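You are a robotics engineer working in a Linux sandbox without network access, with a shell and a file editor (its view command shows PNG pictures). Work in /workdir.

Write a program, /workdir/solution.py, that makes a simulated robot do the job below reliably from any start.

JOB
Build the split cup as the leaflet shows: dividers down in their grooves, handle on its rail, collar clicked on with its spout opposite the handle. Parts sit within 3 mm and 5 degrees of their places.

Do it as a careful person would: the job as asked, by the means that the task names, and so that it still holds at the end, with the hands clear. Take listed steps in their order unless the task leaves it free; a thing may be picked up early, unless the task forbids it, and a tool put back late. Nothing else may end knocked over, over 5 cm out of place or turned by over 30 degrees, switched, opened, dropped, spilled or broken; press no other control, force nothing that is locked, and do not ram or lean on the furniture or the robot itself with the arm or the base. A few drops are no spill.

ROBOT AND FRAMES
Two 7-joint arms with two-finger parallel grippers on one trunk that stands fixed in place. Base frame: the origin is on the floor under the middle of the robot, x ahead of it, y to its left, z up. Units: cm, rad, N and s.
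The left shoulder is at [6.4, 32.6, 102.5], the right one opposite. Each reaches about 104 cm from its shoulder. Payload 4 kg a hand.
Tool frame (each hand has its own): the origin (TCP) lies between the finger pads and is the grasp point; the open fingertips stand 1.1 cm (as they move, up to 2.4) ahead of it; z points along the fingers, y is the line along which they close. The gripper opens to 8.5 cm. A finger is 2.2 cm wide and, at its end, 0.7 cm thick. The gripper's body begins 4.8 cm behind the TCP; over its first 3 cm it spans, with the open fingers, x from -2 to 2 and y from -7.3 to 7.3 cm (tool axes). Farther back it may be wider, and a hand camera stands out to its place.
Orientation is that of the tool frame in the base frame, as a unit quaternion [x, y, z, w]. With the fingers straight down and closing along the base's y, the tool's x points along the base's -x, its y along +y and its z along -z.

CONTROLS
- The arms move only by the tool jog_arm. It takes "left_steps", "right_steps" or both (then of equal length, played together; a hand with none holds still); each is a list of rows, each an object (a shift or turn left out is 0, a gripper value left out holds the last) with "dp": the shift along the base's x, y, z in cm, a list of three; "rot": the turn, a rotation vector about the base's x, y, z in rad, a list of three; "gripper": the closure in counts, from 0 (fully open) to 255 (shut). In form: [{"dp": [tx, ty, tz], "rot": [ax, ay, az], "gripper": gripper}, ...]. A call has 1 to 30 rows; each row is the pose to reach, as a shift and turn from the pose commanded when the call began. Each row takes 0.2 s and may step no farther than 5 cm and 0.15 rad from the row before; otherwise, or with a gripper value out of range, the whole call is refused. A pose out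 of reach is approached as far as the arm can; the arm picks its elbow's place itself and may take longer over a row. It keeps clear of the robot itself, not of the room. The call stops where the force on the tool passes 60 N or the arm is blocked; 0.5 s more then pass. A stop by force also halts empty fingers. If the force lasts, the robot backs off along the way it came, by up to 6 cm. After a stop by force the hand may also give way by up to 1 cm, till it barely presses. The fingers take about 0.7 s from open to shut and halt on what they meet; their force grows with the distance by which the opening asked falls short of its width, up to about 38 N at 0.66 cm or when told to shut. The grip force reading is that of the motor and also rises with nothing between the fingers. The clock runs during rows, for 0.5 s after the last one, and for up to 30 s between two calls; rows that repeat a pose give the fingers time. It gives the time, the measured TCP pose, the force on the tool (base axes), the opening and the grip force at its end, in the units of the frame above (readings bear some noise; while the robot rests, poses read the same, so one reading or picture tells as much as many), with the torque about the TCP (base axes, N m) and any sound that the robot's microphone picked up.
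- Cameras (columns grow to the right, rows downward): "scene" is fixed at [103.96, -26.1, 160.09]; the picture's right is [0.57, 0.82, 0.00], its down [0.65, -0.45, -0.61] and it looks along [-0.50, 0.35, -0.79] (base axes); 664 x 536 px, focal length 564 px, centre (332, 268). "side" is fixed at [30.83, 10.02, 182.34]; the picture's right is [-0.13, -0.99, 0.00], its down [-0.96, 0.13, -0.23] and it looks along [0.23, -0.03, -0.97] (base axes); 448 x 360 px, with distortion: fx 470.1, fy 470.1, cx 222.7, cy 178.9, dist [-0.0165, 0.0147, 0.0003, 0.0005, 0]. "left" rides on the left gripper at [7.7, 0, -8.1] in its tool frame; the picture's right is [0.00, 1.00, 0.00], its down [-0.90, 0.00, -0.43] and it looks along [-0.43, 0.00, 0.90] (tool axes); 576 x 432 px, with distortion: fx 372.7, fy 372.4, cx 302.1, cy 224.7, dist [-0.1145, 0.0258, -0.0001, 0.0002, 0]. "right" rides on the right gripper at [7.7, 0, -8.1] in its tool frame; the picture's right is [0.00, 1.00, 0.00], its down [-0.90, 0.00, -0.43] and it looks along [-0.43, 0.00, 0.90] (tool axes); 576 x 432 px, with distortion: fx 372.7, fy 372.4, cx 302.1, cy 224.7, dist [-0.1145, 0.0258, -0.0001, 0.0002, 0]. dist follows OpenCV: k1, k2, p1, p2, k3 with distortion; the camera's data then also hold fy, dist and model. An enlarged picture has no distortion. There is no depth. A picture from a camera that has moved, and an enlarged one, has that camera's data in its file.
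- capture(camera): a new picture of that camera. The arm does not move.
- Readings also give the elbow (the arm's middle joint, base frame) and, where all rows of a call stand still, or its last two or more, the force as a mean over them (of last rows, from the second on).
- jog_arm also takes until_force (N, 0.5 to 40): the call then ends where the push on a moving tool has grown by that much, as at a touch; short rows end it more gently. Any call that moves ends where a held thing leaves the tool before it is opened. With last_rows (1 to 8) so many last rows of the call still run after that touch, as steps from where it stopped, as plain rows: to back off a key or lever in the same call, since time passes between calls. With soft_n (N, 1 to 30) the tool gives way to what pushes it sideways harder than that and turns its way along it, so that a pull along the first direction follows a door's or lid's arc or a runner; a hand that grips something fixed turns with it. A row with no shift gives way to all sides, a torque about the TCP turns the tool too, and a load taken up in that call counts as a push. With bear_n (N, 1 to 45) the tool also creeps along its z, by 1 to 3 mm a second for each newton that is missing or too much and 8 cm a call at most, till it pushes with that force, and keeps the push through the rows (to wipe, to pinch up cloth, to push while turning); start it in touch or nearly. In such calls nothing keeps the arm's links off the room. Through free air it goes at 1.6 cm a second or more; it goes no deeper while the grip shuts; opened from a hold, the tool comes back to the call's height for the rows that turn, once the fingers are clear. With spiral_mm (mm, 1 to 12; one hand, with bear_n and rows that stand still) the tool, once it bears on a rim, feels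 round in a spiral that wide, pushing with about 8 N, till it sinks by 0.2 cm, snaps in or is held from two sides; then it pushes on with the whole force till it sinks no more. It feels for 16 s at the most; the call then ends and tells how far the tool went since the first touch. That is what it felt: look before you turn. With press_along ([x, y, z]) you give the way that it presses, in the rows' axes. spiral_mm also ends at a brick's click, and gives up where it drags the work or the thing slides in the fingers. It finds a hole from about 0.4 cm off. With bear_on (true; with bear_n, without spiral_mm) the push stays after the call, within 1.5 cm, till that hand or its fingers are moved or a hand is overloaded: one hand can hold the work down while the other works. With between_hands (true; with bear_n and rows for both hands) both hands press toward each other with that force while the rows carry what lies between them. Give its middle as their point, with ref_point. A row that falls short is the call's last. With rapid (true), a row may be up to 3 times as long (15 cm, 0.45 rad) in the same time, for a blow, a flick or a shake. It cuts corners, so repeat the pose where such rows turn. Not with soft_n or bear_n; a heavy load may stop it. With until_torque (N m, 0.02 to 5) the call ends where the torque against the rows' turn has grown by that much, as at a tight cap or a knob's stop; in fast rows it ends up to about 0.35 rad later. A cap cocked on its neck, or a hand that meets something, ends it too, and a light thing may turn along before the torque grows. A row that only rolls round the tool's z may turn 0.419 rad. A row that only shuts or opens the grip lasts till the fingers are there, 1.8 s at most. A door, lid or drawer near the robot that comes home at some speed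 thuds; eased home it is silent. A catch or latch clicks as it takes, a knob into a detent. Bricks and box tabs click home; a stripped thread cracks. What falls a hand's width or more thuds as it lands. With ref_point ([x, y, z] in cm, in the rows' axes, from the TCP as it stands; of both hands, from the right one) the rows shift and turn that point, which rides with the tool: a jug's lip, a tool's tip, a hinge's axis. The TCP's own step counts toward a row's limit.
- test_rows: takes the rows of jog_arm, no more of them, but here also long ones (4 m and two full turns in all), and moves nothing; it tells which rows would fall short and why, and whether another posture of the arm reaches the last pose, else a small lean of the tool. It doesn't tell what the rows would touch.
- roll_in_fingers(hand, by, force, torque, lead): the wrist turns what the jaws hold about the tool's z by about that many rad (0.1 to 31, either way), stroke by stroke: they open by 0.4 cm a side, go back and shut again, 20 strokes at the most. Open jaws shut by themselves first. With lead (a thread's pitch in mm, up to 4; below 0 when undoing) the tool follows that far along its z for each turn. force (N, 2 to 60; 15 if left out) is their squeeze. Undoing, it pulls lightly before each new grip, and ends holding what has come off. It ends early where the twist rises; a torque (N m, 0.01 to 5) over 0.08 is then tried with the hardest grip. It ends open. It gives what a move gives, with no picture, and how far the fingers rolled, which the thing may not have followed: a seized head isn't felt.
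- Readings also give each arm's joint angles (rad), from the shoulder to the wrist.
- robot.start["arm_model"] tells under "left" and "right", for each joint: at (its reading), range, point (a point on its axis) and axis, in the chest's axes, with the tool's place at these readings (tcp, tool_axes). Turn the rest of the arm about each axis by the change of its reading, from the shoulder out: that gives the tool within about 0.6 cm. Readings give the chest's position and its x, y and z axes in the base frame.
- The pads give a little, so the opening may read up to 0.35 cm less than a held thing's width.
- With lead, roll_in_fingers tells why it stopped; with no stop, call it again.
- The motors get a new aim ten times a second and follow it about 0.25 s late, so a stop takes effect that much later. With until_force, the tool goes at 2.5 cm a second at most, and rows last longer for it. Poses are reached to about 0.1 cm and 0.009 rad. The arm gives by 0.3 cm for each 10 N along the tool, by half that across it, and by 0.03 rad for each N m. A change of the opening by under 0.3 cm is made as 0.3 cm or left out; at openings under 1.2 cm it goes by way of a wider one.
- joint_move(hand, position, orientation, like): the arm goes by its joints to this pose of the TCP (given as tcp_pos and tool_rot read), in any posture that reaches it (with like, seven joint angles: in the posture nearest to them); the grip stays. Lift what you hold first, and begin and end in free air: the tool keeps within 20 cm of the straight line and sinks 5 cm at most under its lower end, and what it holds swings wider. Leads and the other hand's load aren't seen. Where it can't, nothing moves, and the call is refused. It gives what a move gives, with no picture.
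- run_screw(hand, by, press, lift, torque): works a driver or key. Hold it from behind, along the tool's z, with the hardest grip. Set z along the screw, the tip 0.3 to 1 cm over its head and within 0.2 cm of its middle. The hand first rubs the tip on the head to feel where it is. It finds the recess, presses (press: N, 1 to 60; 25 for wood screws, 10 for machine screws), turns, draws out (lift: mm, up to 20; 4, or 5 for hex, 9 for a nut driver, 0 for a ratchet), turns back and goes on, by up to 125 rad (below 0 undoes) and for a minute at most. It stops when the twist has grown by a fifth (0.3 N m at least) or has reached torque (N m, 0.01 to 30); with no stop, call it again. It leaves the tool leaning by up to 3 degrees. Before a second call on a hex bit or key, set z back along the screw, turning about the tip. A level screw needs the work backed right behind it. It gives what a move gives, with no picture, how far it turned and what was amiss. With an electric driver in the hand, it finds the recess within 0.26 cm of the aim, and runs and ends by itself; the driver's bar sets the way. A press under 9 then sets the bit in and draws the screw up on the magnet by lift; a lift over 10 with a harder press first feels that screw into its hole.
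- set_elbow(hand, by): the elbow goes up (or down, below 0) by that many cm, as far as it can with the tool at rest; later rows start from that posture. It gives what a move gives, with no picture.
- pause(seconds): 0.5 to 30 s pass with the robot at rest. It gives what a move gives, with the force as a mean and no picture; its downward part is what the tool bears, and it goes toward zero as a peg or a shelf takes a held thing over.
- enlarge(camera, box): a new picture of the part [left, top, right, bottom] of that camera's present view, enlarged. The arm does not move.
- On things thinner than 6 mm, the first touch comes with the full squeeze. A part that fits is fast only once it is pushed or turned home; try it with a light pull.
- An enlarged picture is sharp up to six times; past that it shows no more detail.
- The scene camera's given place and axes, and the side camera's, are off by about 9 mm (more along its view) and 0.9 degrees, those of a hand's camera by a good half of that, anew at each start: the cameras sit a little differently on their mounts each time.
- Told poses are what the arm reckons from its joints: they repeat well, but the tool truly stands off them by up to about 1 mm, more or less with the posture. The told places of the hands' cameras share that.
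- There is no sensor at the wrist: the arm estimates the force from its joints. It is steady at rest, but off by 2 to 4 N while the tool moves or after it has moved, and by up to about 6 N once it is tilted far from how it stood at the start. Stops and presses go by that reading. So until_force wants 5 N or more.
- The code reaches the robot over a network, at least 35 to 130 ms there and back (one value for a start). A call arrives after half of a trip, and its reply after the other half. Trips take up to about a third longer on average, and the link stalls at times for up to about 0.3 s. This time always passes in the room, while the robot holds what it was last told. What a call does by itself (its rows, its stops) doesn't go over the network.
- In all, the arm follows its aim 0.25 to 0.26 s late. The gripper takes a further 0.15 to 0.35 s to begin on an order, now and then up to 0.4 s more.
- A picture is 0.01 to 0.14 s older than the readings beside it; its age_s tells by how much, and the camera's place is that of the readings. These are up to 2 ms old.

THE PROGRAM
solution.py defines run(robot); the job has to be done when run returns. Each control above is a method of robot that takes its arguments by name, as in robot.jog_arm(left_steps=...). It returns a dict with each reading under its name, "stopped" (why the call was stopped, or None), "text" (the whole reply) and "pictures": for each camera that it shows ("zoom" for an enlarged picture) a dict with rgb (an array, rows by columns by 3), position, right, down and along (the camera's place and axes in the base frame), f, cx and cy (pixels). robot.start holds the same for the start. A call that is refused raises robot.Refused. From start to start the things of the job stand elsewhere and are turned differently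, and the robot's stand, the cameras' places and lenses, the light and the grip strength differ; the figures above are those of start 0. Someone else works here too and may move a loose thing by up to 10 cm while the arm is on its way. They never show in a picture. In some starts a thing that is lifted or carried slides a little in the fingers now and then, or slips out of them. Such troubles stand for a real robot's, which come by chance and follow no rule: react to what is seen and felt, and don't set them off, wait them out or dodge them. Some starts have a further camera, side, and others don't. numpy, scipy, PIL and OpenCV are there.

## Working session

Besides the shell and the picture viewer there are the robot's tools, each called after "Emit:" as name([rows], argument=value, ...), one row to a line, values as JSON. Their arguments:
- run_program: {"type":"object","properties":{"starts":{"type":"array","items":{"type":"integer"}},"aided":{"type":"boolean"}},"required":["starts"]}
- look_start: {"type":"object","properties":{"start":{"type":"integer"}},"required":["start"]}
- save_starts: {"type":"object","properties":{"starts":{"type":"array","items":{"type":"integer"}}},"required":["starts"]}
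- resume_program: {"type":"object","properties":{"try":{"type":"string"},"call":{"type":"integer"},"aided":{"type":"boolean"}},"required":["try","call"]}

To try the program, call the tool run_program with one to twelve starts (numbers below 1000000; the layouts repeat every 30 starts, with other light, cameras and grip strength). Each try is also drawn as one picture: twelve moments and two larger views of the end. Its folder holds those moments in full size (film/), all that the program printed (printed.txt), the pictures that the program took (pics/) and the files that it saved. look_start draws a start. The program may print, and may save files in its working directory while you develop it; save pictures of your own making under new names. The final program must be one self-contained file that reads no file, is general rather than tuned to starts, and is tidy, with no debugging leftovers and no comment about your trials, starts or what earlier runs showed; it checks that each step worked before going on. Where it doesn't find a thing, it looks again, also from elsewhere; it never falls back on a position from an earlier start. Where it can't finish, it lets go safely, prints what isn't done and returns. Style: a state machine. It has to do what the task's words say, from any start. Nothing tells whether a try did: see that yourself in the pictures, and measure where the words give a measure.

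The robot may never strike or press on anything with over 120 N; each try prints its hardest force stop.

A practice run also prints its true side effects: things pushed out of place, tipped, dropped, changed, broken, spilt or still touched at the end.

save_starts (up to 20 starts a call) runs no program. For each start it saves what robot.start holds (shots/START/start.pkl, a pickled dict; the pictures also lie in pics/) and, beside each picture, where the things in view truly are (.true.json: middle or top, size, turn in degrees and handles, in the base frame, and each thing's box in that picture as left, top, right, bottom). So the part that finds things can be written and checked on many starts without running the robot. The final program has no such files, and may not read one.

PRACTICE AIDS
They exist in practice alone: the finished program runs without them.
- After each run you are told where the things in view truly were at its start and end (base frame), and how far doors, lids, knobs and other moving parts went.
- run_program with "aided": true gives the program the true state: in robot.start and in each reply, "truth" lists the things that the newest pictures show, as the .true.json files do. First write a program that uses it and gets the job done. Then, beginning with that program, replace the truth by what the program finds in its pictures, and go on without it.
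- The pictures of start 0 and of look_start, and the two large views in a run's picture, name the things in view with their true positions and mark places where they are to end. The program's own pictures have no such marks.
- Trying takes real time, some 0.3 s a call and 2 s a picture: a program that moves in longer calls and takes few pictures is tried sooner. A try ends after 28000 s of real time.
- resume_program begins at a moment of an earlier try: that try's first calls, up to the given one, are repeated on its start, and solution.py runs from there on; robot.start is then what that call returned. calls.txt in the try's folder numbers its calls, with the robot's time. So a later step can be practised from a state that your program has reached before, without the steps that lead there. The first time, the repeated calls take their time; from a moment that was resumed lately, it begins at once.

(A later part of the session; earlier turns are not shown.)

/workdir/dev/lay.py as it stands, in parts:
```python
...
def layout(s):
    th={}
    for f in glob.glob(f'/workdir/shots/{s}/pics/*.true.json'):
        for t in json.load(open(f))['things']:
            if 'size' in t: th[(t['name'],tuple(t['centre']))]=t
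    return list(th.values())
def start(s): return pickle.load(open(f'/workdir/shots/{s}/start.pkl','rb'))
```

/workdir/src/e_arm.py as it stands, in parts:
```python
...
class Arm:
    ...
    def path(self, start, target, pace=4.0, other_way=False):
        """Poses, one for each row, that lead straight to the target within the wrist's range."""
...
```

```bash
cd /workdir && cat src/c_parts.py src/d_fit.py
```

```text
# The cup's origin is the middle of its foot; its x points at the rail. Lengths are in cm.
CUP_INNER, CUP_OUTER, CUP_HEIGHT, CUP_FLOOR = 4.15, 4.44, 8.5, 0.3
GROOVES = {"teal": 0.89, "pink": 2.575}
RAIL_X, RAIL_FOOT, RAIL_TOP = 5.0, 1.5, 6.55
RIM, OUTER_RIM, RIBS, RAIL = range(4)
DIVIDER_HEIGHT, DIVIDER_SHOULDER, DIVIDER_HALF, TAB_HALF = 10.55, 7.86, 0.11, 1.29
DIVIDER_WIDTHS = {"teal": 7.93, "pink": 6.15}
HANDLE_HEIGHT = 5.0
COLLAR_SKIRT, COLLAR_HEIGHT, COLLAR_WALL = 1.11, 2.52, 4.31
RING, SPOUT = range(2)
CHANNELS = {"teal": (-1, 0, 1), "pink": (1, -2, 1), "purple": (0, -1, 1)}


def cup_shape():
    shape = Shape()
    shape.tube((CUP_INNER, CUP_OUTER), (0, CUP_HEIGHT))
    shape.arc(CUP_INNER, CUP_HEIGHT, 90, group=RIM, dark_side=-1)
    shape.arc(CUP_OUTER, CUP_HEIGHT, 60, group=OUTER_RIM, dark_side=1)
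    for mirror in itertools.product((1, -1), (1, -1), (1,)):
        m = np.array(mirror)
        for (groove, end), side in itertools.product(zip(GROOVES.values(), (3.46, 2.57)), (1, -1)):
            near, far = groove + side * 0.145, groove + side * 0.355
            wall = math.sqrt(CUP_INNER ** 2 - far ** 2)
            section = ((near, CUP_FLOOR), (far, CUP_FLOOR), (near, 7.7), (far, 8.27))
            shape.solid([m * (x, y, z) for x in (end, wall) for y, z in section])
            shape.line(m * (end, near, 3), m * (end, near, 7.7), 6, group=RIBS)
            shape.line(m * (end, far, 3), m * (end, far, 8.2), 6, group=RIBS)
    shape.box((4.85, 5.15), (-0.7, 0.7), (RAIL_FOOT, 6.3))
    shape.box((4.4, 4.85), (-0.25, 0.25), (RAIL_FOOT, 6.3))
    shape.box((4.4, 5.58), (-1.03, 1.03), (1.0, RAIL_FOOT))
    for side in (-1, 1):
        for x in (4.85, 5.15):
            shape.line((x, 0.7 * side, RAIL_FOOT), (x, 0.7 * side, 6.3), 16, group=RAIL)
        shape.line((4.5, 1.03 * side, RAIL_FOOT), (5.58, 1.03 * side, RAIL_FOOT), 4, group=RAIL)
    shape.line((5.58, -1.03, 1.0), (5.58, 1.03, 1.0), 7, group=RAIL)
    return shape


def divider_shape(colour):
    """Origin at the middle of the lower edge, x along the width."""
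    shape = Shape(CHANNELS[colour], outline_only=True)
    w, t, tab = DIVIDER_WIDTHS[colour] / 2, DIVIDER_HALF, TAB_HALF
    low, top = DIVIDER_SHOULDER, DIVIDER_HEIGHT
    shape.box((-w, w), (-t, t), (0, low))
    shape.box((-tab, tab), (-t, t), (low, top))
    for y in (-t, t):
        for k in (1, -1):
            shape.line((k * w, y, 0.3), (k * w, y, low), 18)
            shape.line((k * w, y, low), (k * tab, y, low), 7)
            shape.line((k * tab, y, low), (k * tab, y, top - 0.3), 6)
        shape.line((0.2 - w, y, 0), (w - 0.2, y, 0), 14)
        shape.line((0.3 - tab, y, top), (tab - 0.3, y, top), 6)
    return shape


def handle_shape():
    """Origin at the lower end of the slot, x toward the loop."""
    shape = Shape(CHANNELS["purple"], outline_only=True)
    height, rounding = (0, HANDLE_HEIGHT), 0.12
    for k in (1, -1):
        shape.box((-0.45, 0.2), (0.74 * k, 1.035 * k), height)
        shape.box((-0.45, -0.2), (0.33 * k, 0.74 * k), height)
    shape.box((0.2, 0.52), (-1.035, 1.035), height)
    half = [(-0.2, 0.33), (-0.45, 0.33), (-0.45, 1.035), (0.52, 1.035)]
    outline = [(x, y, 0) for x, y in half] + [(x, -y, 0) for x, y in half[::-1]]
    shape.prism(outline, UP * HANDLE_HEIGHT, (0, 3, 4, 8, 4, 3, 0, 0))
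    loop = ((0.52, 0.18), (3.63, 0.18), (3.63, 4.82), (0.52, 4.82),
            (0.52, 4.38), (2.97, 4.38), (2.97, 0.62), (0.52, 0.62))
    for xs, zs in (((0.52, 3.63), (0.18, 0.62)), ((0.52, 3.63), (4.38, 4.82)),
                   ((2.97, 3.63), (0.18, 4.82))):
        shape.box(xs, (-0.675, 0.675), zs)
    shape.prism([(x, -0.675, z) for x, z in loop], np.array([0, 1.35, 0]),
                (10, 14, 10, 0, 6, 8, 6, 0), rounding)
    return shape


def collar_shape():
    """Origin in the middle of the skirt's lower end, x toward the spout."""
    shape = Shape((1, 0, 0))
    inner, outer, skirt, top = 4.145, 4.47, COLLAR_SKIRT, COLLAR_HEIGHT
    gap = (0.62, 2 * math.pi - 0.62)
    shape.tube((4.58, 4.95), (0, skirt))
    shape.tube((inner, outer), (skirt, top), *gap, 20)
    shape.tube((inner, outer), (skirt, 1.3), -gap[0], gap[0], 4)
    shape.solid([(inner, y, z) for y in (-2.2, 2.2) for z in (0.95, 1.3)]
                + [(6.89, y, z) for y in (-0.76, 0.76) for z in (2.0, 2.17)])
    for k in (1, -1):
        shape.solid([(4.1, k * y, z) for y in (2.27, 2.67) for z in (skirt, top)]
                    + [(6.89, k * y, z) for y in (0.6, 0.76) for z in (2.07, top)])
        shape.line((4.1, k * 2.67, top), (6.89, k * 0.76, top), 14, group=SPOUT)
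        shape.line((4.1, k * 2.67, skirt), (6.89, k * 0.76, 2.07), 8, group=SPOUT)
    shape.line((6.89, -0.76, 2.07), (6.89, 0.76, 2.07), 5, group=SPOUT)
    shape.arc(inner, top, 60, *gap)
    shape.arc(outer, top, 60, *gap)
    shape.arc(inner, skirt, 50)
    shape.arc(4.95, 0, 60, dark_side=-1)
    shape.arc(4.58, 0, 60, dark_side=1)
    return shape


def fingertip(gap):
    """How far the fingertips stand ahead of the TCP at this opening."""
    return 2.4 - 1.3 * (gap / 8.52) ** 2


def hand_shape(gap):
    """The hand in its tool frame, a little oversize, as it hides things from a camera."""
    shape, tip, half = Shape(), fingertip(gap), gap / 2
    for k in (1, -1):
        shape.box((-1.25, 1.25), (k * max(half - 0.08, 0), k * (half + 0.9)), (tip - 4, tip + 0.15))
        shape.solid([(x, k * y, z) for x in (-1.9, 1.9) for y, z in (
            (half + 0.3, tip - 1.7), (half + 1.8, tip - 1.7), (half + 0.3, -7), (7.5, -5))])
    shape.box((-4.0, 4.0), (-4.5, 4.5), (-30, -7))
    return shape


def hand_spheres(gap):
    """The hand, its camera and the wrist as rows of x, y, z and radius in the tool frame."""
    tip, half = fingertip(gap), gap / 2
    spheres = [(x, k * (half + 0.37), tip - back, 0.42) for k in (1, -1)
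               for x in (-0.75, 0, 0.75) for back in (0.4, 1.1, 1.8, 2.5)]
    for k in (1, -1):
        spheres += [(0, k * (half + 1.1), tip - 3.6, 1.3), (0, k * (half / 2 + 3.2), -4.5, 1.8)]
    spheres += [(0, y, -6.8, 2.0) for y in (-5.3, -2.6, 0, 2.6, 5.3)]
    spheres += [(0, 0, z, 4.7) for z in (-12, -17, -22, -27, -31)]
    spheres += [(8.2, 0, -9.2, 3.1), (5.5, 0, -12, 2.0), (6, 0, -18, 4.5)]
    return np.array(spheres)


# ---------------------------------------------------------------- pictures and model fitting

class View:
    """An undistorted picture with its camera's told pose and the bodies that may hide things."""

    def __init__(self, picture, mount, blockers=()):
        axes = np.stack([picture["right"], picture["down"], picture["along"]], 1)
        self.told = pose(picture["position"], rotvec(axes))
        self.rgb = np.asarray(picture["rgb"], np.float32)
        self.f = picture["f"]
        self.centre = np.array([picture["cx"], picture["cy"]]) - 0.5
        self.mount = mount
        self.play = np.zeros(6)
        self.blockers = list(blockers)
        self.layers = {}

    @property
    def camera(self):
        return self.told @ self.mount.error @ pose(self.play[:3], self.play[3:])

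    def pixels(self, local):
        return self.centre + self.f * local[..., :2] / np.maximum(local[..., 2:], 0.1)

    def project(self, points):
        return self.pixels(apply(inverse(self.camera), points))

    def ray(self, pixel):
        return unit(self.camera[:3, :3] @ np.r_[(pixel - self.centre) / self.f, 1.0])

    def inside(self, pixels, margin=3):
        size = np.array(self.rgb.shape[1::-1])
        return ((pixels > margin) & (pixels < size - 1 - margin)).all(-1)

    def layer(self, channel, blur):
        key = (tuple(channel), blur)
        if key not in self.layers:
            self.layers[key] = cv2.GaussianBlur(self.rgb @ channel, (0, 0), blur)
        return self.layers[key]

    def unblocked(self, points):
        clear = np.ones(len(points), bool)
        for shape, frame in self.blockers:
            back = inverse(frame)
            clear &= ~shape.crossed(apply(back, self.camera[:3, 3]), apply(back, points), 0.995)
        return clear


class Mount:
    """How a camera truly sits relative to its told pose."""

    def __init__(self):
        self.error = np.eye(4)


def lookup(image, pixels):
    pixels = pixels.astype(np.float32)
    return cv2.remap(image, pixels[..., 0], pixels[..., 1], cv2.INTER_LINEAR,
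                     borderMode=cv2.BORDER_REPLICATE)


def visible_edges(shape, frame, view, groups=None):
    """Edge samples in sight: their points (shape frame), picture normals and whether signed.

    A signed normal points to the darker side, or on an outline away from the thing.
    """
    local = inverse(view.camera) @ frame
    eye = inverse(local)[:3, 3]
    index = np.arange(len(shape.points))
    if groups is not None:
        index = index[np.isin(shape.groups, groups)]
    points, tangents, radii = shape.points[index], shape.tangents[index], shape.radii[index]
    reach = np.linalg.norm(points - eye, axis=1)
    across = np.cross((points - eye) / reach[:, None], tangents)
    openness = np.linalg.norm(across, axis=1)
    across /= np.maximum(openness, 1e-6)[:, None]
    keep = (openness > 0.15) & view.inside(view.pixels(apply(local, points)))
    if shape.outline_only:
        plus = shape.crossed(eye, points + across * 0.015, 9)
        keep &= plus != shape.crossed(eye, points - across * 0.015, 9)
        across[plus] *= -1
        points = points + across * radii[:, None]
        keep &= ~shape.crossed(eye, points + across * 0.15, 9)
        signed = np.ones(len(points), bool)
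    else:
        side = (across * shape.dark_sides[index]).sum(1)
        across[side < 0] *= -1
        signed = side != 0
        keep &= ~(shape.crossed(eye, points + across * 0.03, 1 - 0.15 / reach)
                  & shape.crossed(eye, points - across * 0.03, 1 - 0.15 / reach))
    keep &= view.unblocked(apply(frame, points))
    points, tangents, across = points[keep], tangents[keep], across[keep]
    here = view.pixels(apply(local, points))
    along = view.pixels(apply(local, points + 0.01 * tangents)) - here
    normals = along[:, ::-1] * [1, -1] / np.linalg.norm(along, axis=1, keepdims=True)
    outward = view.pixels(apply(local, points + 0.01 * across)) - here
    normals *= np.where((normals * outward).sum(1) < 0, -1, 1)[:, None]
    return points, normals, signed[keep]


def edge_profiles(shape, view, pixels, normals, signed, reach, blur):
    """Edge strength at whole-pixel steps from -reach to reach along each normal."""
    steps = np.arange(-reach - 1, reach + 2)[None, :, None]
    line = pixels[:, None] + normals[:, None] * steps
    along = (normals[:, ::-1] * [1, -1])[:, None] * max(1.5, blur)
    image = view.layer(shape.channel, blur)
    values = sum(lookup(image, line + k * along) for k in (-1, 0, 1)) / 3
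    fall = (values[:, :-2] - values[:, 2:]) * blur
    return np.where(signed[:, None], np.maximum(fall, 0), np.abs(fall))


class Matches:
    """For each edge sample seen in a view, the strongest picture edges within `span` cm."""

    def __init__(self, shape, frame, view, span, groups):
        self.view = view
        self.points, self.normals, signed = visible_edges(shape, frame, view, groups)
        self.scale = view.f / np.linalg.norm(frame[:3, 3] - view.camera[:3, 3])
        if len(self.points) == 0:
            return
        reach = max(4, round(span * self.scale))
        pixels = view.project(apply(frame, self.points))
        blur = 1.0 if reach < 12 else 1.6
        strength = edge_profiles(shape, view, pixels, self.normals, signed, reach, blur)
        before, middle, after = strength[:, :-2], strength[:, 1:-1], strength[:, 2:]
        floor = 6.0 if shape.outline_only else 1.5
        peaks = np.where((middle >= before) & (middle > after) & (middle > floor), middle, 0)
        exact = np.arange(1 - reach, reach) + 0.5 * (before - after) / np.minimum(
            before - 2 * middle + after, -1e-6)
        best = np.argsort(-peaks, 1)[:, :3]
        peaks = np.take_along_axis(peaks, best, 1)
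        self.targets = (pixels * self.normals).sum(1)[:, None] + np.take_along_axis(exact, best, 1)
        self.targets[peaks == 0] = 1e6
        self.trust = peaks / (peaks[:, :1] + floor)

    def misses(self, local, width):
        """Distance in pixels from each sample to its likeliest edge, and a weight for it."""
        miss = (self.view.pixels(local) * self.normals).sum(1)[:, None] - self.targets
        weight = self.trust / (1 + (miss / width) ** 2) ** 2
        pick = weight.argmax(1)[:, None]
        return np.take_along_axis(miss, pick, 1)[:, 0], np.take_along_axis(weight, pick, 1)[:, 0]


FREE = (3.0, 3.0, 3.0, 0.5, 0.5, 0.5)
UPRIGHT = (3.0, 3.0, 3.0, 1e-4, 1e-4, 0.5)
TOLD_SPREAD = (0.025, 0.025, 0.025, 5e-4, 5e-4, 5e-4)
MOUNT_SPREAD = (0.5, 0.5, 0.5, 0.008, 0.008, 0.008)


def fit(shape, views, guess, spread=FREE, spans=(0.8, 0.4, 0.2, 0.1), groups=None, mount=None):
    """Pose of the shape that lays its edges on those in the pictures, and the share that agree.

    `spread` is how far the pose may differ from the guess, in the shape's axes. Each picture's
    told pose has a little play. With `mount`, that camera's mounting error is fitted too.
    """
    frame, agreement = guess.copy(), 0.0
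    for span in spans:
        slack = 30 if mount and span > 0.3 else 1
        told = np.tile(TOLD_SPREAD * np.repeat([slack, 1], 3), len(views))
        firmness = np.r_[spread, MOUNT_SPREAD, told] ** -2.0
        found = [Matches(shape, frame, view, span, groups) for view in views]
        for narrowing in (0.7, 0.5, 0.35, 0.25, 0.25):
            drift = inverse(guess) @ frame
            error = mount.error if mount else np.eye(4)
            state = np.concatenate([drift[:3, 3], rotvec(drift), error[:3, 3], rotvec(error)]
                                   + [view.play for view in views])
            matrix, slope = np.diag(firmness), firmness * state
            agreeing = seen = 0
            for k, match in enumerate(found):
                if len(match.points) == 0:
                    continue
                to_camera = inverse(match.view.camera) @ frame
                local = apply(to_camera, match.points)
                miss, weight = match.misses(local, max(1.2, narrowing * span * match.scale))
                agreeing += (np.abs(miss) < max(1.3, 0.04 * match.scale)).sum()
                seen += len(miss)
                by_point = np.c_[match.normals, -(match.normals * local[:, :2]).sum(1) / local[:, 2]]
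                by_point *= match.view.f / local[:, 2:]
                by_shift = by_point @ to_camera[:3, :3]
                by_camera = -np.c_[by_point, np.cross(local, by_point)]
                rows = np.zeros((len(miss), len(state)))
                rows[:, :6] = np.c_[by_shift, np.cross(match.points, by_shift)]
                rows[:, 6:12] = by_camera * (match.view.mount is mount)
                rows[:, 12 + 6 * k:18 + 6 * k] = by_camera
                matrix += rows.T @ (rows * weight[:, None])
                slope += rows.T @ (miss * weight)
            step = -np.linalg.solve(matrix, slope)
            frame = frame @ pose(step[:3], step[3:6])
            for view, change in zip(views, step[12:].reshape(-1, 6)):
                view.play = view.play + change
            if mount:
                mount.error = mount.error @ pose(step[6:9], step[9:12])
            agreement = agreeing / max(seen, 25 * len(views))
    for view in views:
        view.last_play = view.play
        view.play = np.zeros(6)
    return frame, agreement


def edge_score(shape, frame, views, groups=None, blur=1.0):
    """Mean edge strength under the visible edges of the shape at this pose."""
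    values = [np.zeros(1)]
    for view in views:
        points, normals, signed = visible_edges(shape, frame, view, groups)
        if len(points):
            pixels = view.project(apply(frame, points))
            strength = edge_profiles(shape, view, pixels, normals, signed, 0, blur)
            values.append(np.sqrt(strength[:, 0]))
    return np.concatenate(values).mean()
```

```bash
cd /workdir && cat src/e_arm.py dev/tail.py dev/build.sh dev/replay.py dev/lib.py dev/show.py dev/lay.py
```

```text
# ---------------------------------------------------------------- the arms

UPPER_ARM, FOREARM, WRIST_TO_TCP = 42.08, 31.44, 30.95
REACH, MOST_BEND, MOST_ROLL = 72.5, 1.95, 2.85
OPEN, SHUT = 8.52, 0.0


class Setback(Exception):
    """A step did not work out; the state machine looks again and tries anew."""


class Link:
    """The robot and its latest readings."""

    def __init__(self, robot):
        self.robot = robot
        self.readings = robot.start

    def call(self, control, **arguments):
        try:
            reply = getattr(self.robot, control)(**arguments)
        except self.robot.Refused as refusal:
            raise Setback(f"{control} was refused: {refusal}") from refusal
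        if "t" in reply:
            self.readings = reply
        return reply


class Arm:
    def __init__(self, link, name):
        self.link, self.name = link, name
        start = link.robot.start
        self.side = 1 if name == "left" else -1
        self.shoulder = np.add(start["chest position"], start["arm_model"][name]["point"][1])
        self.mount = Mount()
        self.lens = start["pictures"][name]
        self.tool_to_camera = inverse(self.frame) @ View(self.lens, self.mount).told
        self.held = None

    def reading(self, key):
        return np.array(self.link.readings[f"{self.name}_{key}"], float)

    @property
    def frame(self):
        return pose(self.reading("tcp_pos"), Rotation.from_quat(self.reading("tool_rot")).as_rotvec())

    @property
    def gap(self):
        return float(self.reading("finger_gap"))

    def bearing(self, point):
        return heading_of(point - self.shoulder)

    def posture(self, frame, elbow=None):
        """Wrist's distance from the shoulder, its bend and its roll (0 in mid-range) at a pose."""
        wrist = apply(frame, (0, 0, -WRIST_TO_TCP)) - self.shoulder
        stretch, line = np.linalg.norm(wrist), unit(wrist)
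        out = UP if elbow is None else elbow - self.shoulder
        along = min((UPPER_ARM ** 2 - FOREARM ** 2 + stretch ** 2) / (2 * stretch), UPPER_ARM - 0.01)
        joint = line * along + unit(out - line * (out @ line)) * math.sqrt(UPPER_ARM ** 2 - along ** 2)
        forearm = unit(wrist - joint) @ frame[:3, :3]
        return stretch, math.acos(forearm[2]), -heading_of(forearm)

    def strain(self, frame):
        """0 for an easy pose, rising to 1 at the arm's limits and beyond 1 past them."""
        stretch, bend, roll = self.posture(frame)
        return max(0.0, 1 + (stretch - REACH) / 4, 1 + (bend - MOST_BEND) / 0.25,
                   1 + (abs(roll) - MOST_ROLL) / 0.4, 1 + (0.1 - bend) / 0.25)

    def path(self, start, target, pace=4.0, other_way=False):
        """Poses, one for each row, that lead straight to the target within the wrist's range."""
        lean = swing(start[:3, 2], target[:3, 2])
        leaned = pose(target[:3, 3], lean) @ pose(turn=rotvec(start))
        twist = rotvec(inverse(leaned) @ target)[2]
        elbow = self.reading("elbow")
        roll = self.posture(start, elbow)[2]
        if np.allclose(start, self.frame):
            roll = self.side * self.reading("joint angles")[6]
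        roll += wrap(self.posture(leaned, elbow)[2] - self.posture(start, elbow)[2]) + twist
        if (abs(roll) > math.pi + (0.3 if abs(twist) < 0.5 else 0)) != other_way:
            twist -= math.copysign(2 * math.pi, roll)
        travel = target[:3, 3] - start[:3, 3]
        turning = math.hypot(twist, np.linalg.norm(lean))
        count = max(1, math.ceil(max(np.linalg.norm(travel) / pace, turning / 0.13)))
        shares = np.arange(1, count + 1) / count
        return [pose(start[:3, 3] + travel * s, lean * s) @ pose(turn=rotvec(start)) @ spin(z=twist * s)
                for s in shares]

    def follow(self, poses, **options):
        """Runs the poses as rows. Returns whether the arm was stopped on the way."""
        base = self.frame
        for first in range(0, len(poses), 20):
            chunk = poses[first:first + 20]
            rows = [{"dp": (p[:3, 3] - base[:3, 3]).tolist(),
                     "rot": rotvec(p @ inverse(base)).tolist()} for p in chunk]
            reply = self.link.call("jog_arm", **{f"{self.name}_steps": rows}, **options)
            if reply["stopped"] or not self.is_at(chunk[-1]):
                return bool(reply["stopped"])
            base = chunk[-1]
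        return False

    def is_at(self, target):
        miss = inverse(target) @ self.frame
        return np.linalg.norm(miss[:3, 3]) < 0.6 and np.linalg.norm(rotvec(miss)) < 0.04

    def move(self, target, pace=4.0):
        stopped = self.follow(self.path(self.frame, target, pace))
        if stopped or not self.is_at(target):
            raise Setback(f"the {self.name} arm did not get to {target[:3, 3].round()}")

    def feel(self, target, force, pace=0.5):
        """Moves until the push has grown by `force`. Returns whether it met something."""
        return self.follow(self.path(self.frame, target, pace), until_force=force)

    def settle(self, target, point=(0, 0, 0), within=0.03):
        """Nudges the tool until this point of its frame lies where the target pose puts it."""
        for _ in range(8):
            frame = self.frame
            miss = apply(target, point) - apply(frame, point)
            askew = np.linalg.norm(rotvec(inverse(frame) @ target))
            if np.linalg.norm(miss * (1, 1, 0.3)) < within and askew < 0.008:
                return
            self.move(target if askew > 0.006 else pose(miss) @ frame)

    def grip(self, gap):
        counts = round(np.interp(gap, (0, 0.56, 1.85, 5.24, OPEN), (255, 240, 200, 100, 0)))
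        self.link.call("jog_arm", **{f"{self.name}_steps": [{"gripper": counts}] * 3})

    def box_round(self, points):
        """The part of the camera's view, in its pixels, that holds these points."""
        local = apply(inverse(self.frame @ self.tool_to_camera @ self.mount.error), points)
        flat = np.clip(local[:, :2] / np.maximum(local[:, 2:], 1.0), -1, 1)
        squared = (flat ** 2).sum(1, keepdims=True)
        k1, k2 = self.lens.get("dist", (0, 0))[:2]
        pixels = self.lens["f"] * flat * (1 + k1 * squared + k2 * squared ** 2)
        pixels += (self.lens["cx"], self.lens["cy"])
        full = np.array(self.lens["rgb"].shape[1::-1], float)
        low, high = np.clip(pixels.min(0), 0, full), np.clip(pixels.max(0), 0, full)
        size = full * np.clip(((high - low) / full).max(), 1 / 6, 1)
        corner = np.clip((low + high - size) / 2, 0, full - size)
        return [int(v) for v in (*corner, *(corner + size))]

    def picture(self, points=None):
        """An enlarged picture of these points, or of the whole view."""
        height, width = self.lens["rgb"].shape[:2]
        box = [0, 0, width, height] if points is None else self.box_round(points)
        return self.link.call("enlarge", camera=self.name, box=box)["pictures"]["zoom"]




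# ======================= development only =======================
import pickle as _pickle, time as _time, traceback as _tb
np.set_printoptions(suppress=True, precision=2, linewidth=170)
def desc(T): return f"{T[:3,3].round(2)} yaw {math.degrees(heading_of(T[:3,0])):.1f} tilt {math.degrees(angle_between(T[:3,2],UP)):.1f}"
def mdesc(T): return f"t {T[:3,3].round(2)} r {np.degrees(rotvec(T)).round(2)}"
class _Rec:
    def __init__(s, robot):
        s.r = robot; s.Refused = robot.Refused; s.start = robot.start; s.log = []; s.n = 0; s.truth = {}; s.pics = 0
        s.see(robot.start)
    def see(s, r):
        for t in r.get('truth') or []:
            s.truth.setdefault(t['name'], [])
        for n in {t['name'] for t in r.get('truth') or []}: s.truth[n] = [t for t in r['truth'] if t['name'] == n]
    def __getattr__(s, name):
        def f(**kw):
            s.n += 1
            try: r = getattr(s.r, name)(**kw)
            except s.r.Refused as e:
                s.log.append((name, kw, str(e))); raise
            s.see(r)
            s.log.append((name, kw, {**r, 'pictures': {k: {a: b for a, b in v.items() if a != 'rgb'} for k, v in r.get('pictures', {}).items()}}))
            odd = [l for l in r['text'].split('\n') if not l.startswith(('left_', 'right_', 'chest', 't:', 'taken')) and 'joints allow' not in l and 'times; it has' not in l]
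            if odd: note('   !', name, [o[:150] for o in odd])
            return r
        return f
_REC = None
def note(*a):
    print(f'[{_REC.n}]' if _REC else '', *a, flush=True)
_run = run
def run(robot):
    global _REC
    _REC = _Rec(robot); t = _time.process_time()
    try: _run(_REC)
    finally:
        print('cpu', round(_time.process_time() - t))
        if not getattr(robot, 'replay', False): _pickle.dump((robot.start, _REC.log), open('rec.pkl', 'wb'))
#!/bin/bash
# dev/build.sh [extra files]: development build with recorder
cd /workdir; cat src/[a-z]_*.py "$@" dev/tail.py > solution.py; python3 -m py_compile solution.py && rm -rf __pycache__
"""Replays a recorded try against the present sources (as long as the calls stay the same)."""
import pickle,glob,sys,numpy as np
from PIL import Image
class Refused(Exception): pass
class End(BaseException): pass
class Replay:
    replay=True; Refused=Refused
    def __init__(s,run,stop=None):
        run=glob.glob(f'/workdir/runs/{run}*')[0]
        s.start,s.log=pickle.load(open(run+'/rec.pkl','rb')); s.i=0; s.stop=stop
        n=sum(len(r['pictures']) for _,_,r in s.log if isinstance(r,dict))
        s.files=sorted(glob.glob(run+'/pics/*.png'),key=lambda f:int(f.split('/')[-1].split('_')[0]))[-n:] if n else []; k=0
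        for _,_,r in s.log:
            if isinstance(r,dict):
                for p in r['pictures'].values(): p['file']=s.files[k]; k+=1
    def picture(s,n):
        p=list(s.log[n-1][2]['pictures'].values())[0]; return {**p,'rgb':np.array(Image.open(p['file']).convert('RGB'))}
    def readings(s,n):
        return next((r for _,_,r in s.log[:n][::-1] if isinstance(r,dict) and 't' in r),s.start)
    def __getattr__(s,name):
        def f(**kw):
            if s.i>=len(s.log) or s.i==s.stop: raise End('end')
            n,k,r=s.log[s.i]; s.i+=1
            if n!=name: raise End(f'diverged at call {s.i}: {name} for {n}')
            if isinstance(r,str): raise Refused(r)
            return {**r,'pictures':{c:s.picture(s.i) for c in r['pictures']}}
        return f
def load(*extra):
    G={}
    for f in sorted(glob.glob('/workdir/src/[a-z]_*.py'))+list(extra)+['/workdir/dev/tail.py']: exec(compile(open(f).read(),f,'exec'),G)
    return G
if __name__=='__main__':
    G=load(*sys.argv[3:])
    try: G['run'](Replay(sys.argv[1],int(sys.argv[2]) if len(sys.argv)>2 else None))
    except End as e: print(e)
import sys,pickle,glob,time
sys.path.insert(0,'/workdir/dev')
for _f in sorted(glob.glob('/workdir/src/[a-e]_*.py')): exec(compile(open(_f).read(),_f,'exec'))
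from show import show
np.set_printoptions(suppress=True,precision=3,linewidth=170)
def overlay(view,items,scale=1,groups=None):
    im=cv2.resize(view.rgb.astype(np.uint8),None,fx=scale,fy=scale,interpolation=cv2.INTER_CUBIC)
    for shape,frame in items:
        p,n,i=visible_edges(shape,frame,view,groups)
        for q in (view.project(apply(frame,p))+0.5)*scale-0.5:
            cv2.circle(im,(int(round(q[0]*16)),int(round(q[1]*16))),14,(255,0,0) if not shape.outline_only else (0,255,0),-1,cv2.LINE_AA,4)
    return im
def rectify(view,frame,z,half=6,res=60,centre=(0,0)):
    g=np.arange(-half*res,half*res)/res
    X,Y=np.meshgrid(g+centre[0],-g+centre[1]); P=np.stack([X,Y,np.full_like(X,z)],-1)
    return lookup(view.rgb,view.project(apply(frame,P))).astype(np.uint8)
def desc(T): return f"{T[:3,3].round(3)} yaw {math.degrees(heading_of(T[:3,0])):.2f} tilt {math.degrees(angle_between(T[:3,2],UP)):.2f}"
def mdesc(m): return f"t {m.error[:3,3].round(3)} r {np.degrees(rotvec(m.error)).round(3)}"
from scipy.optimize import least_squares
def refine(build,params,sets,names=None,spans=(0.15,0.1,0.07),prior=0.15,groups=None):
    """sets: list of dict(views,T,spread,mount). Joint fit of model parameters, poses and mounts."""
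    names=names or list(params); x0=np.array([params[n] for n in names]); x=x0.copy()
    for span in spans:
        sh=build(**{**params,**dict(zip(names,x))})
        dP=np.stack([(build(**{**params,**dict(zip(names,x+1e-3*np.eye(len(x))[k]))}).points-sh.points)/1e-3 for k in range(len(x))],-1)
        H=np.eye(len(x))/prior**2; g=(x-x0)/prior**2; ag=[]
        for S in sets:
            S['T'],a=fit(sh,S['views'],S['T'],S['spread'],spans=(span,),mount=S.get('mount'),groups=groups); ag.append(round(float(a),2))
            nv=len(S['views']); n=12+6*nv+len(x)
            A=np.diag(np.r_[np.r_[S['spread'],MOUNT_SPREAD if S.get('mount') else [1e-5]*6,np.tile(TOLD_SPREAD,nv)]**-2.0,np.zeros(len(x))]); b=np.zeros(n)
            for k,v in enumerate(S['views']):
                v.play=v.last_play
                M=Matches(sh,S['T'],v,span,groups); tc=inverse(v.camera)@S['T']; v.play=np.zeros(6)
                if len(M.points)==0: continue
                idx=np.linalg.norm(M.points[:,None]-sh.points[None],axis=2).argmin(1)
                local=apply(tc,M.points); miss,w=M.misses(local,max(1.2,.3*span*M.scale))
                bp=np.c_[M.normals,-(M.normals*local[:,:2]).sum(1)/local[:,2]]*v.f/local[:,2:]
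                bs=bp@tc[:3,:3]; bc=-np.c_[bp,np.cross(local,bp)]
                J=np.zeros((len(miss),n)); J[:,:6]=np.c_[bs,np.cross(M.points,bs)]; J[:,6:12]=bc; J[:,12+6*k:18+6*k]=bc
                J[:,-len(x):]=np.einsum('ij,ijk->ik',bs,dP[idx])
                A+=J.T@(J*w[:,None]); b[-len(x):]+=J[:,-len(x):].T@(miss*w)
            m=n-len(x); H+=A[m:,m:]-A[m:,:m]@np.linalg.solve(A[:m,:m],A[:m,m:]); g+=b[m:]
        x=x-np.clip(np.linalg.solve(H,g),-.08,.08)
    sd=np.sqrt(np.diag(np.linalg.inv(H)))
    print(ag,' '.join(f'{n}={v:.3f}({s:.3f})' for n,v,s in zip(names,x,sd)))
    return {**params,**dict(zip(names,map(float,x)))}
def undist(p):
    if 'dist' not in p: return p
    K=np.array([[p['f'],0,p['cx']-.5],[0,p['fy'],p['cy']-.5],[0,0,1]]); K2=K.copy(); K2[1,1]=p['f']
    return {**p,'rgb':cv2.undistort(p['rgb'],K,np.array(p['dist'],float),None,K2)}
import inspect
def defaults(f): return {k:v.default for k,v in inspect.signature(f).parameters.items()}
def fing(p):
    s=Shape(); g=p['gap']/2
    for k in(1,-1): s.box((-1.3,1.3),(k*(g-.1),k*(g+3)),(-8,1.3 if g>3.5 else 2.5))
    T=np.eye(4); T[:3,3],T[:3,:3]=p['tool']; return [(s,T)]
import sys,pickle
from PIL import Image, ImageDraw
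def show(ims,out='/tmp/m.png',cols=3,scale=1.0,labels=None):
    ims=[Image.fromarray(i) for i in ims]
    w=int(max(i.width for i in ims)*scale); h=int(max(i.height for i in ims)*scale)
    W=Image.new('RGB',(cols*w,(len(ims)+cols-1)//cols*h))
    for k,i in enumerate(ims):
        i=i.resize((int(i.width*scale),int(i.height*scale)),Image.LANCZOS)
        ImageDraw.Draw(i).text((3,3),str(labels[k] if labels else k),fill=(255,255,0))
        W.paste(i,((k%cols)*w,(k//cols)*h))
    W.save(out)
if __name__=='__main__':
    L=pickle.load(open(sys.argv[1],'rb'))
    I=[int(x) for x in sys.argv[4].split(',')]
    show([L[i]['rgb'] for i in I],cols=int(sys.argv[2]),scale=float(sys.argv[3]),labels=[f"{i} {L[i]['tag']}" for i in I])
import json,glob,pickle,numpy as np
def layout(s):
    th={}
    for f in glob.glob(f'/workdir/shots/{s}/pics/*.true.json'):
        for t in json.load(open(f))['things']:
            if 'size' in t: th[(t['name'],tuple(t['centre']))]=t
    return list(th.values())
def start(s): return pickle.load(open(f'/workdir/shots/{s}/start.pkl','rb'))
```

View /workdir/start0/pics/000_scene.png

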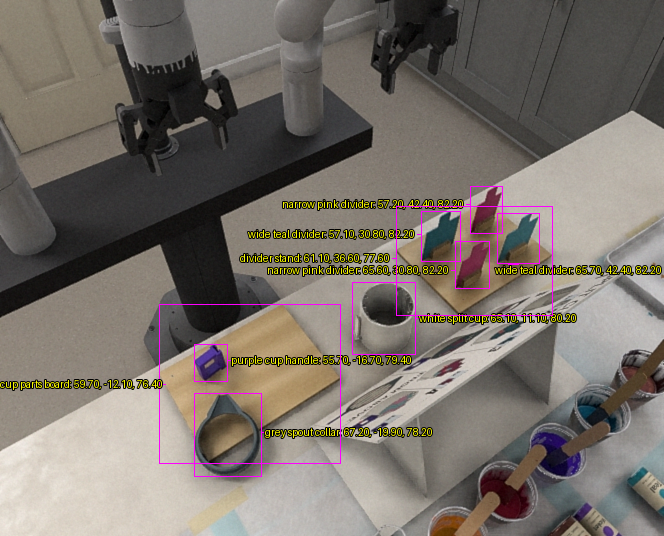

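```bash
cd /workdir && cat dev/base.py && cat solution.py | tail -60 && python3 - <<'E'
import sys; sys.path.insert(0,'dev')
from lay import *
s=start(0)
print(s.keys()); print(s['arm_model']['left']); print({k:(v if k!='rgb' else v.shape) for k,v in s['pictures']['left'].items()})
for t in layout(0): print(t)
E
ls runs/008_start27 runs/008_start27/pics | head -40; cat runs/008_start27/calls.txt | head -20
```

```text
import numpy as np, cv2, math, time, pickle
from scipy.spatial.transform import Rotation as Rot
D=math.radians
SH={'left':np.array([6.,33,102.5]),'right':np.array([6.,-33,102.5])}
def rv(v): return Rot.from_rotvec(v).as_matrix()
def lg(R): return Rot.from_matrix(R).as_rotvec()
def unit(v): return v/np.linalg.norm(v)
def down(yaw, pitch=0.0):
    R0=np.diag([-1.,1,-1])
    return Rot.from_euler('z',yaw).as_matrix()@Rot.from_euler('y',-pitch).as_matrix()@R0
def roll_angle(h,p,R,elbow=None):
    w=p-31*R[:,2]; d=w-SH[h]; L=min(np.linalg.norm(d),73.4); u=unit(d)
    side=np.array([0,0,1.]) if elbow is None else elbow-SH[h]
    side=unit(side-u*(side@u)); a=(42.08**2-31.44**2+L*L)/(2*L)
    e=SH[h]+u*a+side*math.sqrt(max(42.08**2-a*a,0)); f=unit(w-e)
    fl=R.T@f
    return math.atan2(fl[1],fl[0]), math.acos(fl[2]), np.linalg.norm(d)
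class Arms:
    def __init__(s,robot):
        s.r=robot; s.last=robot.start; s.log=[]
    def pose(s,h):
        return np.array(s.last[h+'_tcp_pos'],float),Rot.from_quat(s.last[h+'_tool_rot']).as_matrix()
    def home(s,h,p=None):
        sg=1 if h=='left' else -1
        p=p or [42,22*sg,108]
        s.last=s.r.joint_move(hand=h,position=p,orientation=[0,1,0,0],like=[0.2*sg,0.3,-0.2,1.4,0.1,1.45,2.6])
        print('home',h,s.last[h+'_joint angles'],s.last['t'],s.last[h+'_tcp_pos'])
    def go(s,h,p=None,R=None,g=None,step=4.0,rstep=0.14,verbose=True,**kw):
        p0,R0=s.pose(h); p=p0 if p is None else np.array(p,float); R=R0 if R is None else R
        ax=np.cross(R0[:,2],R[:,2]); sw=ax/max(np.linalg.norm(ax),1e-9)*math.atan2(np.linalg.norm(ax),R0[:,2]@R[:,2])
        tw=lg((rv(sw)@R0).T@R)[2]
        q7=s.last[h+'_joint angles'][6]*(1 if h=='left' else -1)
        el=np.array(s.last[h+'_elbow'])
        a0=roll_angle(h,p0,R0,el)[0]; a1=roll_angle(h,p,rv(sw)@R0,el)[0]
        q1=q7-((a1-a0+math.pi)%(2*math.pi)-math.pi)+tw
        if abs(tw)>0.3 or abs(q1)>3.5:
            if q1>math.pi: tw-=2*math.pi; q1-=2*math.pi
            elif q1<-math.pi: tw+=2*math.pi; q1+=2*math.pi
        n=max(1,int(math.ceil(max(np.linalg.norm(p-p0)/step,math.hypot(tw,np.linalg.norm(sw))/rstep))))
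        P=[p0+(p-p0)*i/n for i in range(n+1)]
        Q=[rv(sw*i/n)@R0@rv([0,0,tw*i/n]) for i in range(n+1)]
        for a in range(0,n,20):
            rows=[{'dp':(P[i]-P[a]).tolist(),'rot':lg(Q[i]@Q[a].T).tolist()} for i in range(a+1,min(n,a+20)+1)]
            if g is not None: rows[0]['gripper']=g
            s.last=s.r.jog_arm(**{h+'_steps':rows},**kw)
            if s.last['stopped']: print('stopped',s.last['stopped']); break
        p1,R1=s.pose(h)
        e=lg(R1@R.T)
        if verbose: print(h,'go',p.round(2),'err',(p1-p).round(2),np.degrees(e).round(2),'q',s.last[h+'_joint angles'],'pred %.2f'%q1,'F',s.last[h+'_wrist_force'],'gap',s.last[h+'_finger_gap'],'t',s.last['t'])
        if np.linalg.norm(p1-p)>0.5 or np.linalg.norm(e)>0.03: print([l for l in s.last['text'].split('\n') if not l.startswith(('left_','right_','chest'))])
        return s.last
    def cam_at(s,h,target,dist,yaw,pitch,**kw):
        R=down(yaw,pitch)
        ax=R@np.array([-0.43,0,0.903]); cp=np.array(target)-ax*dist
        return s.go(h,cp-R@np.array([7.7,0,-8.1]),R,**kw)
    def shot(s,h,tag='',box=None,zoom=None,at=(302,225)):
        if zoom: box=[at[0]-288/zoom,at[1]-216/zoom,at[0]+288/zoom,at[1]+216/zoom]
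        r=s.r.capture(camera=h) if box is None else s.r.enlarge(camera=h,box=box)
        pic=dict(list(r['pictures'].values())[0]); pic['hand']=h; pic['tag']=tag
        if h in SH: pic['tool']=s.pose(h); pic['q']=s.last[h+'_joint angles']; pic['gap']=s.last[h+'_finger_gap']
        pic['truth']=r.get('truth')
        s.log.append(pic); return r
    def save(s): pickle.dump(s.log,open('log.pkl','wb'))
            if s.last['stopped']: print('stopped',s.last['stopped']); break
        p1,R1=s.pose(h)
        e=lg(R1@R.T)
        if verbose: print(h,'go',p.round(2),'err',(p1-p).round(2),np.degrees(e).round(2),'q',s.last[h+'_joint angles'],'pred %.2f'%q1,'F',s.last[h+'_wrist_force'],'gap',s.last[h+'_finger_gap'],'t',s.last['t'])
        if np.linalg.norm(p1-p)>0.5 or np.linalg.norm(e)>0.03: print([l for l in s.last['text'].split('\n') if not l.startswith(('left_','right_','chest'))])
        return s.last
    def cam_at(s,h,target,dist,yaw,pitch,**kw):
        R=down(yaw,pitch)
        ax=R@np.array([-0.43,0,0.903]); cp=np.array(target)-ax*dist
        return s.go(h,cp-R@np.array([7.7,0,-8.1]),R,**kw)
    def shot(s,h,tag='',box=None,zoom=None,at=(302,225)):
        if zoom: box=[at[0]-288/zoom,at[1]-216/zoom,at[0]+288/zoom,at[1]+216/zoom]
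        r=s.r.capture(camera=h) if box is None else s.r.enlarge(camera=h,box=box)
        pic=dict(list(r['pictures'].values())[0]); pic['hand']=h; pic['tag']=tag
        if h in SH: pic['tool']=s.pose(h); pic['q']=s.last[h+'_joint angles']; pic['gap']=s.last[h+'_finger_gap']
        pic['truth']=r.get('truth')
        s.log.append(pic); return r
    def save(s): pickle.dump(s.log,open('log.pkl','wb'))
def run(robot):
    A=Arms(robot)
    try: main(robot,A)
    finally: A.save()
def main(robot,A):
    T={t['name']:t for t in robot.start['truth']}
    c=np.array(T['white split cup']['centre']); cy=D(T['white split cup']['yaw'])
    c=c-0.55*np.array([math.cos(cy),math.sin(cy),0]); c[2]=84.5
    A.home('right',[42,-25,108]); A.home('left',[42,25,108])
    h=np.array(T['purple cup handle']['centre']); k=np.array(T['grey spout collar']['centre'])
    A.go('right',[46,-20,104],down(D(-20)))
    for y,pt,d in ((-10,25,26),(-50,15,24),(-100,15,24),(-150,-10,24),(-200,-25,20),(-250,10,24),(-300,25,26)):
        A.cam_at('right',k,d,D(y),D(pt),verbose=False); A.shot('right','collar',zoom=2)
    for y,pt,d in ((-290,25,26),(-250,10,24),(-200,-25,20),(-150,-10,22),(-100,15,24),(-50,15,24),(-10,25,26)):
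        A.cam_at('right',h,d,D(y),D(pt),verbose=False); A.shot('right','handle',zoom=4)
    A.go('right',[44,-25,104],down(D(-20)))
    for y,pt,d in ((0,25,24),(60,0,20),(120,0,20),(180,-25,20),(240,0,20),(290,10,22)):
        A.cam_at('left',c,d,D(y),D(pt),verbose=False); A.shot('left','cup',zoom=2)
    for n in('wide teal divider','narrow pink divider'):
        dv=min((t['centre'] for t in robot.start['truth'] if t['name']==n),key=lambda c:c[0])
        for y,pt,d in ((0,25,26),(45,10,26),(90,0,24)):
            A.cam_at('left',dv,d,D(y),D(pt),verbose=False); A.shot('left',n,zoom=2)
    # take the cup by its wall, turn and move it
    a=cy+math.pi/2; u=np.array([math.cos(a),math.sin(a),0]); hd=cy%math.pi
    if hd<0.3: hd+=math.pi
    g=c+u*4.35
    A.go('left',g+[0,0,10],down(hd),g=170)
    A.go('left',g+[0,0,0.0],down(hd),step=2)
    A.go('left',g=255); A.go('left',g=255)
    A.shot('left','held')
    dy=((D(-110)-cy+math.pi)%(2*math.pi))-math.pi
    Rz=rv([0,0,dy]); c2=c+[-8,0,0]
    A.go('left',g+[0,0,1.0],down(hd),step=1)
    A.go('left',c2+Rz@u*4.35+[0,0,1.0],Rz@down(hd),step=2)
    A.go('left',c2+Rz@u*4.35+[0,0,-.3],Rz@down(hd),step=.5,until_force=6)
    A.go('left',g=170); A.go('left',g=170)
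    A.go('left',c2+Rz@u*4.35+[0,0,10])
    A.go('left',[48,35,106],down(D(45)))
    r=c2+5.2*np.array([math.cos(D(-110)),math.sin(D(-110)),0])-[0,0,4]
    for y,pt,d in ((10,30,28),(45,30,26),(70,25,26),(100,10,26)):
        A.cam_at('right',r,d,D(y),D(pt)); A.shot('right','rail',zoom=3.5);  A.shot('right','railcup',zoom=1.6)
    A.shot('right','fing',box=[0,250,240,432]); A.shot('right','full',box=[0,0,576,432])
dict_keys(['stopped', 'text', 't', 'left_tcp_pos', 'left_tool_rot', 'left_wrist_force', 'left_wrist_torque', 'left_finger_gap', 'left_gripper_force', 'left_joint angles', 'left_elbow', 'right_tcp_pos', 'right_tool_rot', 'right_wrist_force', 'right_wrist_torque', 'right_finger_gap', 'right_gripper_force', 'right_joint angles', 'right_elbow', 'chest position', 'chest axes', 'pictures', 'arm_model'])
{'at': [2.30558, -0.6435, 1.48737, 1.47864, 0.64717, 1.69332, 2.39477], 'range': [[-3.05433, 3.05433], [-2.19911, 2.19911], [-3.05433, 3.05433], [0.03491, 2.53073], [-3.05433, 3.05433], [-2.04204, 2.04204], [-3.05433, 3.05433]], 'point': [[6.0, 33.0, -12.84], [6.4, 32.64, 0.0], [15.33, 41.58, 16.83], [23.42, 50.6, 34.04], [38.22, 36.22, 37.0], [45.93, 29.07, 38.31], [45.94, 29.05, 21.56]], 'axis': [[0.0, 0.0, -1.0], [0.7419, -0.6705, 0.0], [0.4023, 0.4451, 0.8], [0.5964, 0.5356, -0.5979], [0.7287, -0.6736, 0.1234], [0.6788, 0.7343, 0.0006], [0.0014, -0.0004, -1.0]], 'slides': [False, False, False, False, False, False, False], 'tcp': [45.96, 29.04, 7.36], 'tool_axes': [[-1.0, -0.0007, -0.0014], [-0.0007, 1.0, -0.0004], [0.0014, -0.0004, -1.0]]}
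{'position': array([ 38.31,  28.95, 117.9 ]), 'right': array([ 1.e-03,  1.e+00, -1.e-04]), 'down': array([ 9.022e-01, -8.000e-04,  4.313e-01]), 'along': array([ 4.313e-01, -6.000e-04, -9.022e-01]), 'f': 372.7, 'cx': 302.1, 'cy': 224.7, 'fy': 372.4, 'dist': array([-1.145e-01,  2.580e-02, -1.000e-04,  2.000e-04,  0.000e+00]), 'model': 'radial', 'age_s': 0.044, 'rgb': (432, 576, 3)}
{'name': 'white split cup', 'centre': [65.1, 11.1, 80.2], 'size': [10.1, 9.0, 8.5], 'yaw': -109.0, 'tilt': 0, 'foot_top_z': [76.0, 84.5], 'box': [108, 240, 205, 341]}
{'name': 'narrow pink divider', 'centre': [57.2, 42.4, 82.2], 'size': [6.2, 0.2, 10.6], 'yaw': -90.0, 'tilt': 0, 'foot_top_z': [76.9, 87.5], 'box': [390, 218, 465, 268]}
{'name': 'wide teal divider', 'centre': [57.1, 30.8, 82.2], 'size': [8.0, 0.2, 10.6], 'yaw': -90.0, 'tilt': 0, 'foot_top_z': [76.9, 87.5], 'box': [281, 217, 361, 267]}
{'name': 'wide teal divider', 'centre': [65.7, 42.4, 82.2], 'size': [8.0, 0.2, 10.6], 'yaw': -90.0, 'tilt': 0, 'foot_top_z': [76.9, 87.5], 'box': [374, 277, 456, 337]}
{'name': 'narrow pink divider', 'centre': [65.6, 30.8, 82.2], 'size': [6.2, 0.2, 10.6], 'yaw': -90.0, 'tilt': 0, 'foot_top_z': [76.9, 87.5], 'box': [291, 277, 347, 336]}
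{'name': 'purple cup handle', 'centre': [55.7, -16.7, 79.4], 'size': [4.2, 2.1, 5.0], 'yaw': -80.0, 'tilt': 0, 'foot_top_z': [76.9, 81.9]}
{'name': 'grey spout collar', 'centre': [67.2, -19.9, 78.2], 'size': [11.6, 9.7, 2.6], 'yaw': -25.0, 'tilt': 9, 'foot_top_z': [76.0, 80.4], 'box': [-9, 289, -6, 303]}
{'name': 'divider stand', 'centre': [61.1, 36.6, 77.6], 'size': [24.0, 18.0, 3.3], 'yaw': -90.0, 'tilt': 0, 'foot_top_z': [76.0, 79.3], 'box': [265, 175, 472, 306]}
{'name': 'cup parts board', 'centre': [59.7, -12.1, 76.4], 'size': [24.0, 18.0, 0.9], 'yaw': -89.0, 'tilt': 0, 'foot_top_z': [76.0, 76.9], 'box': [-9, 163, 94, 292]}
runs/008_start27:
calls.txt
film
film.png
log.pkl
pics
printed.txt
solution.py

runs/008_start27/pics:
000_left.json
000_left.png
000_right.json
000_right.png
000_scene.json
000_scene.png
000_side.json
000_side.png
006_zoom.json
006_zoom.png
008_zoom.json
008_zoom.png
011_zoom.json
011_zoom.png
013_zoom.json
013_zoom.png
015_zoom.json
015_zoom.png
018_zoom.json
018_zoom.png
020_zoom.json
020_zoom.png
022_zoom.json
022_zoom.png
025_zoom.json
025_zoom.png
027_zoom.json
027_zoom.png
029_zoom.json
029_zoom.png
1 1.9 s joint_move
2 8.2 s joint_move
3 9.3 s jog_arm
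4 10.9 s jog_arm
5 10.9 s enlarge
6 12.7 s jog_arm
7 12.8 s enlarge
8 14.7 s jog_arm
9 14.8 s enlarge
10 16.7 s jog_arm
11 16.8 s enlarge
12 18.7 s jog_arm
13 18.8 s enlarge
14 20.9 s jog_arm
15 21.0 s enlarge
16 22.9 s jog_arm
17 23.0 s enlarge
18 24.4 s jog_arm
19 24.4 s enlarge
20 26.3 s jog_arm
```

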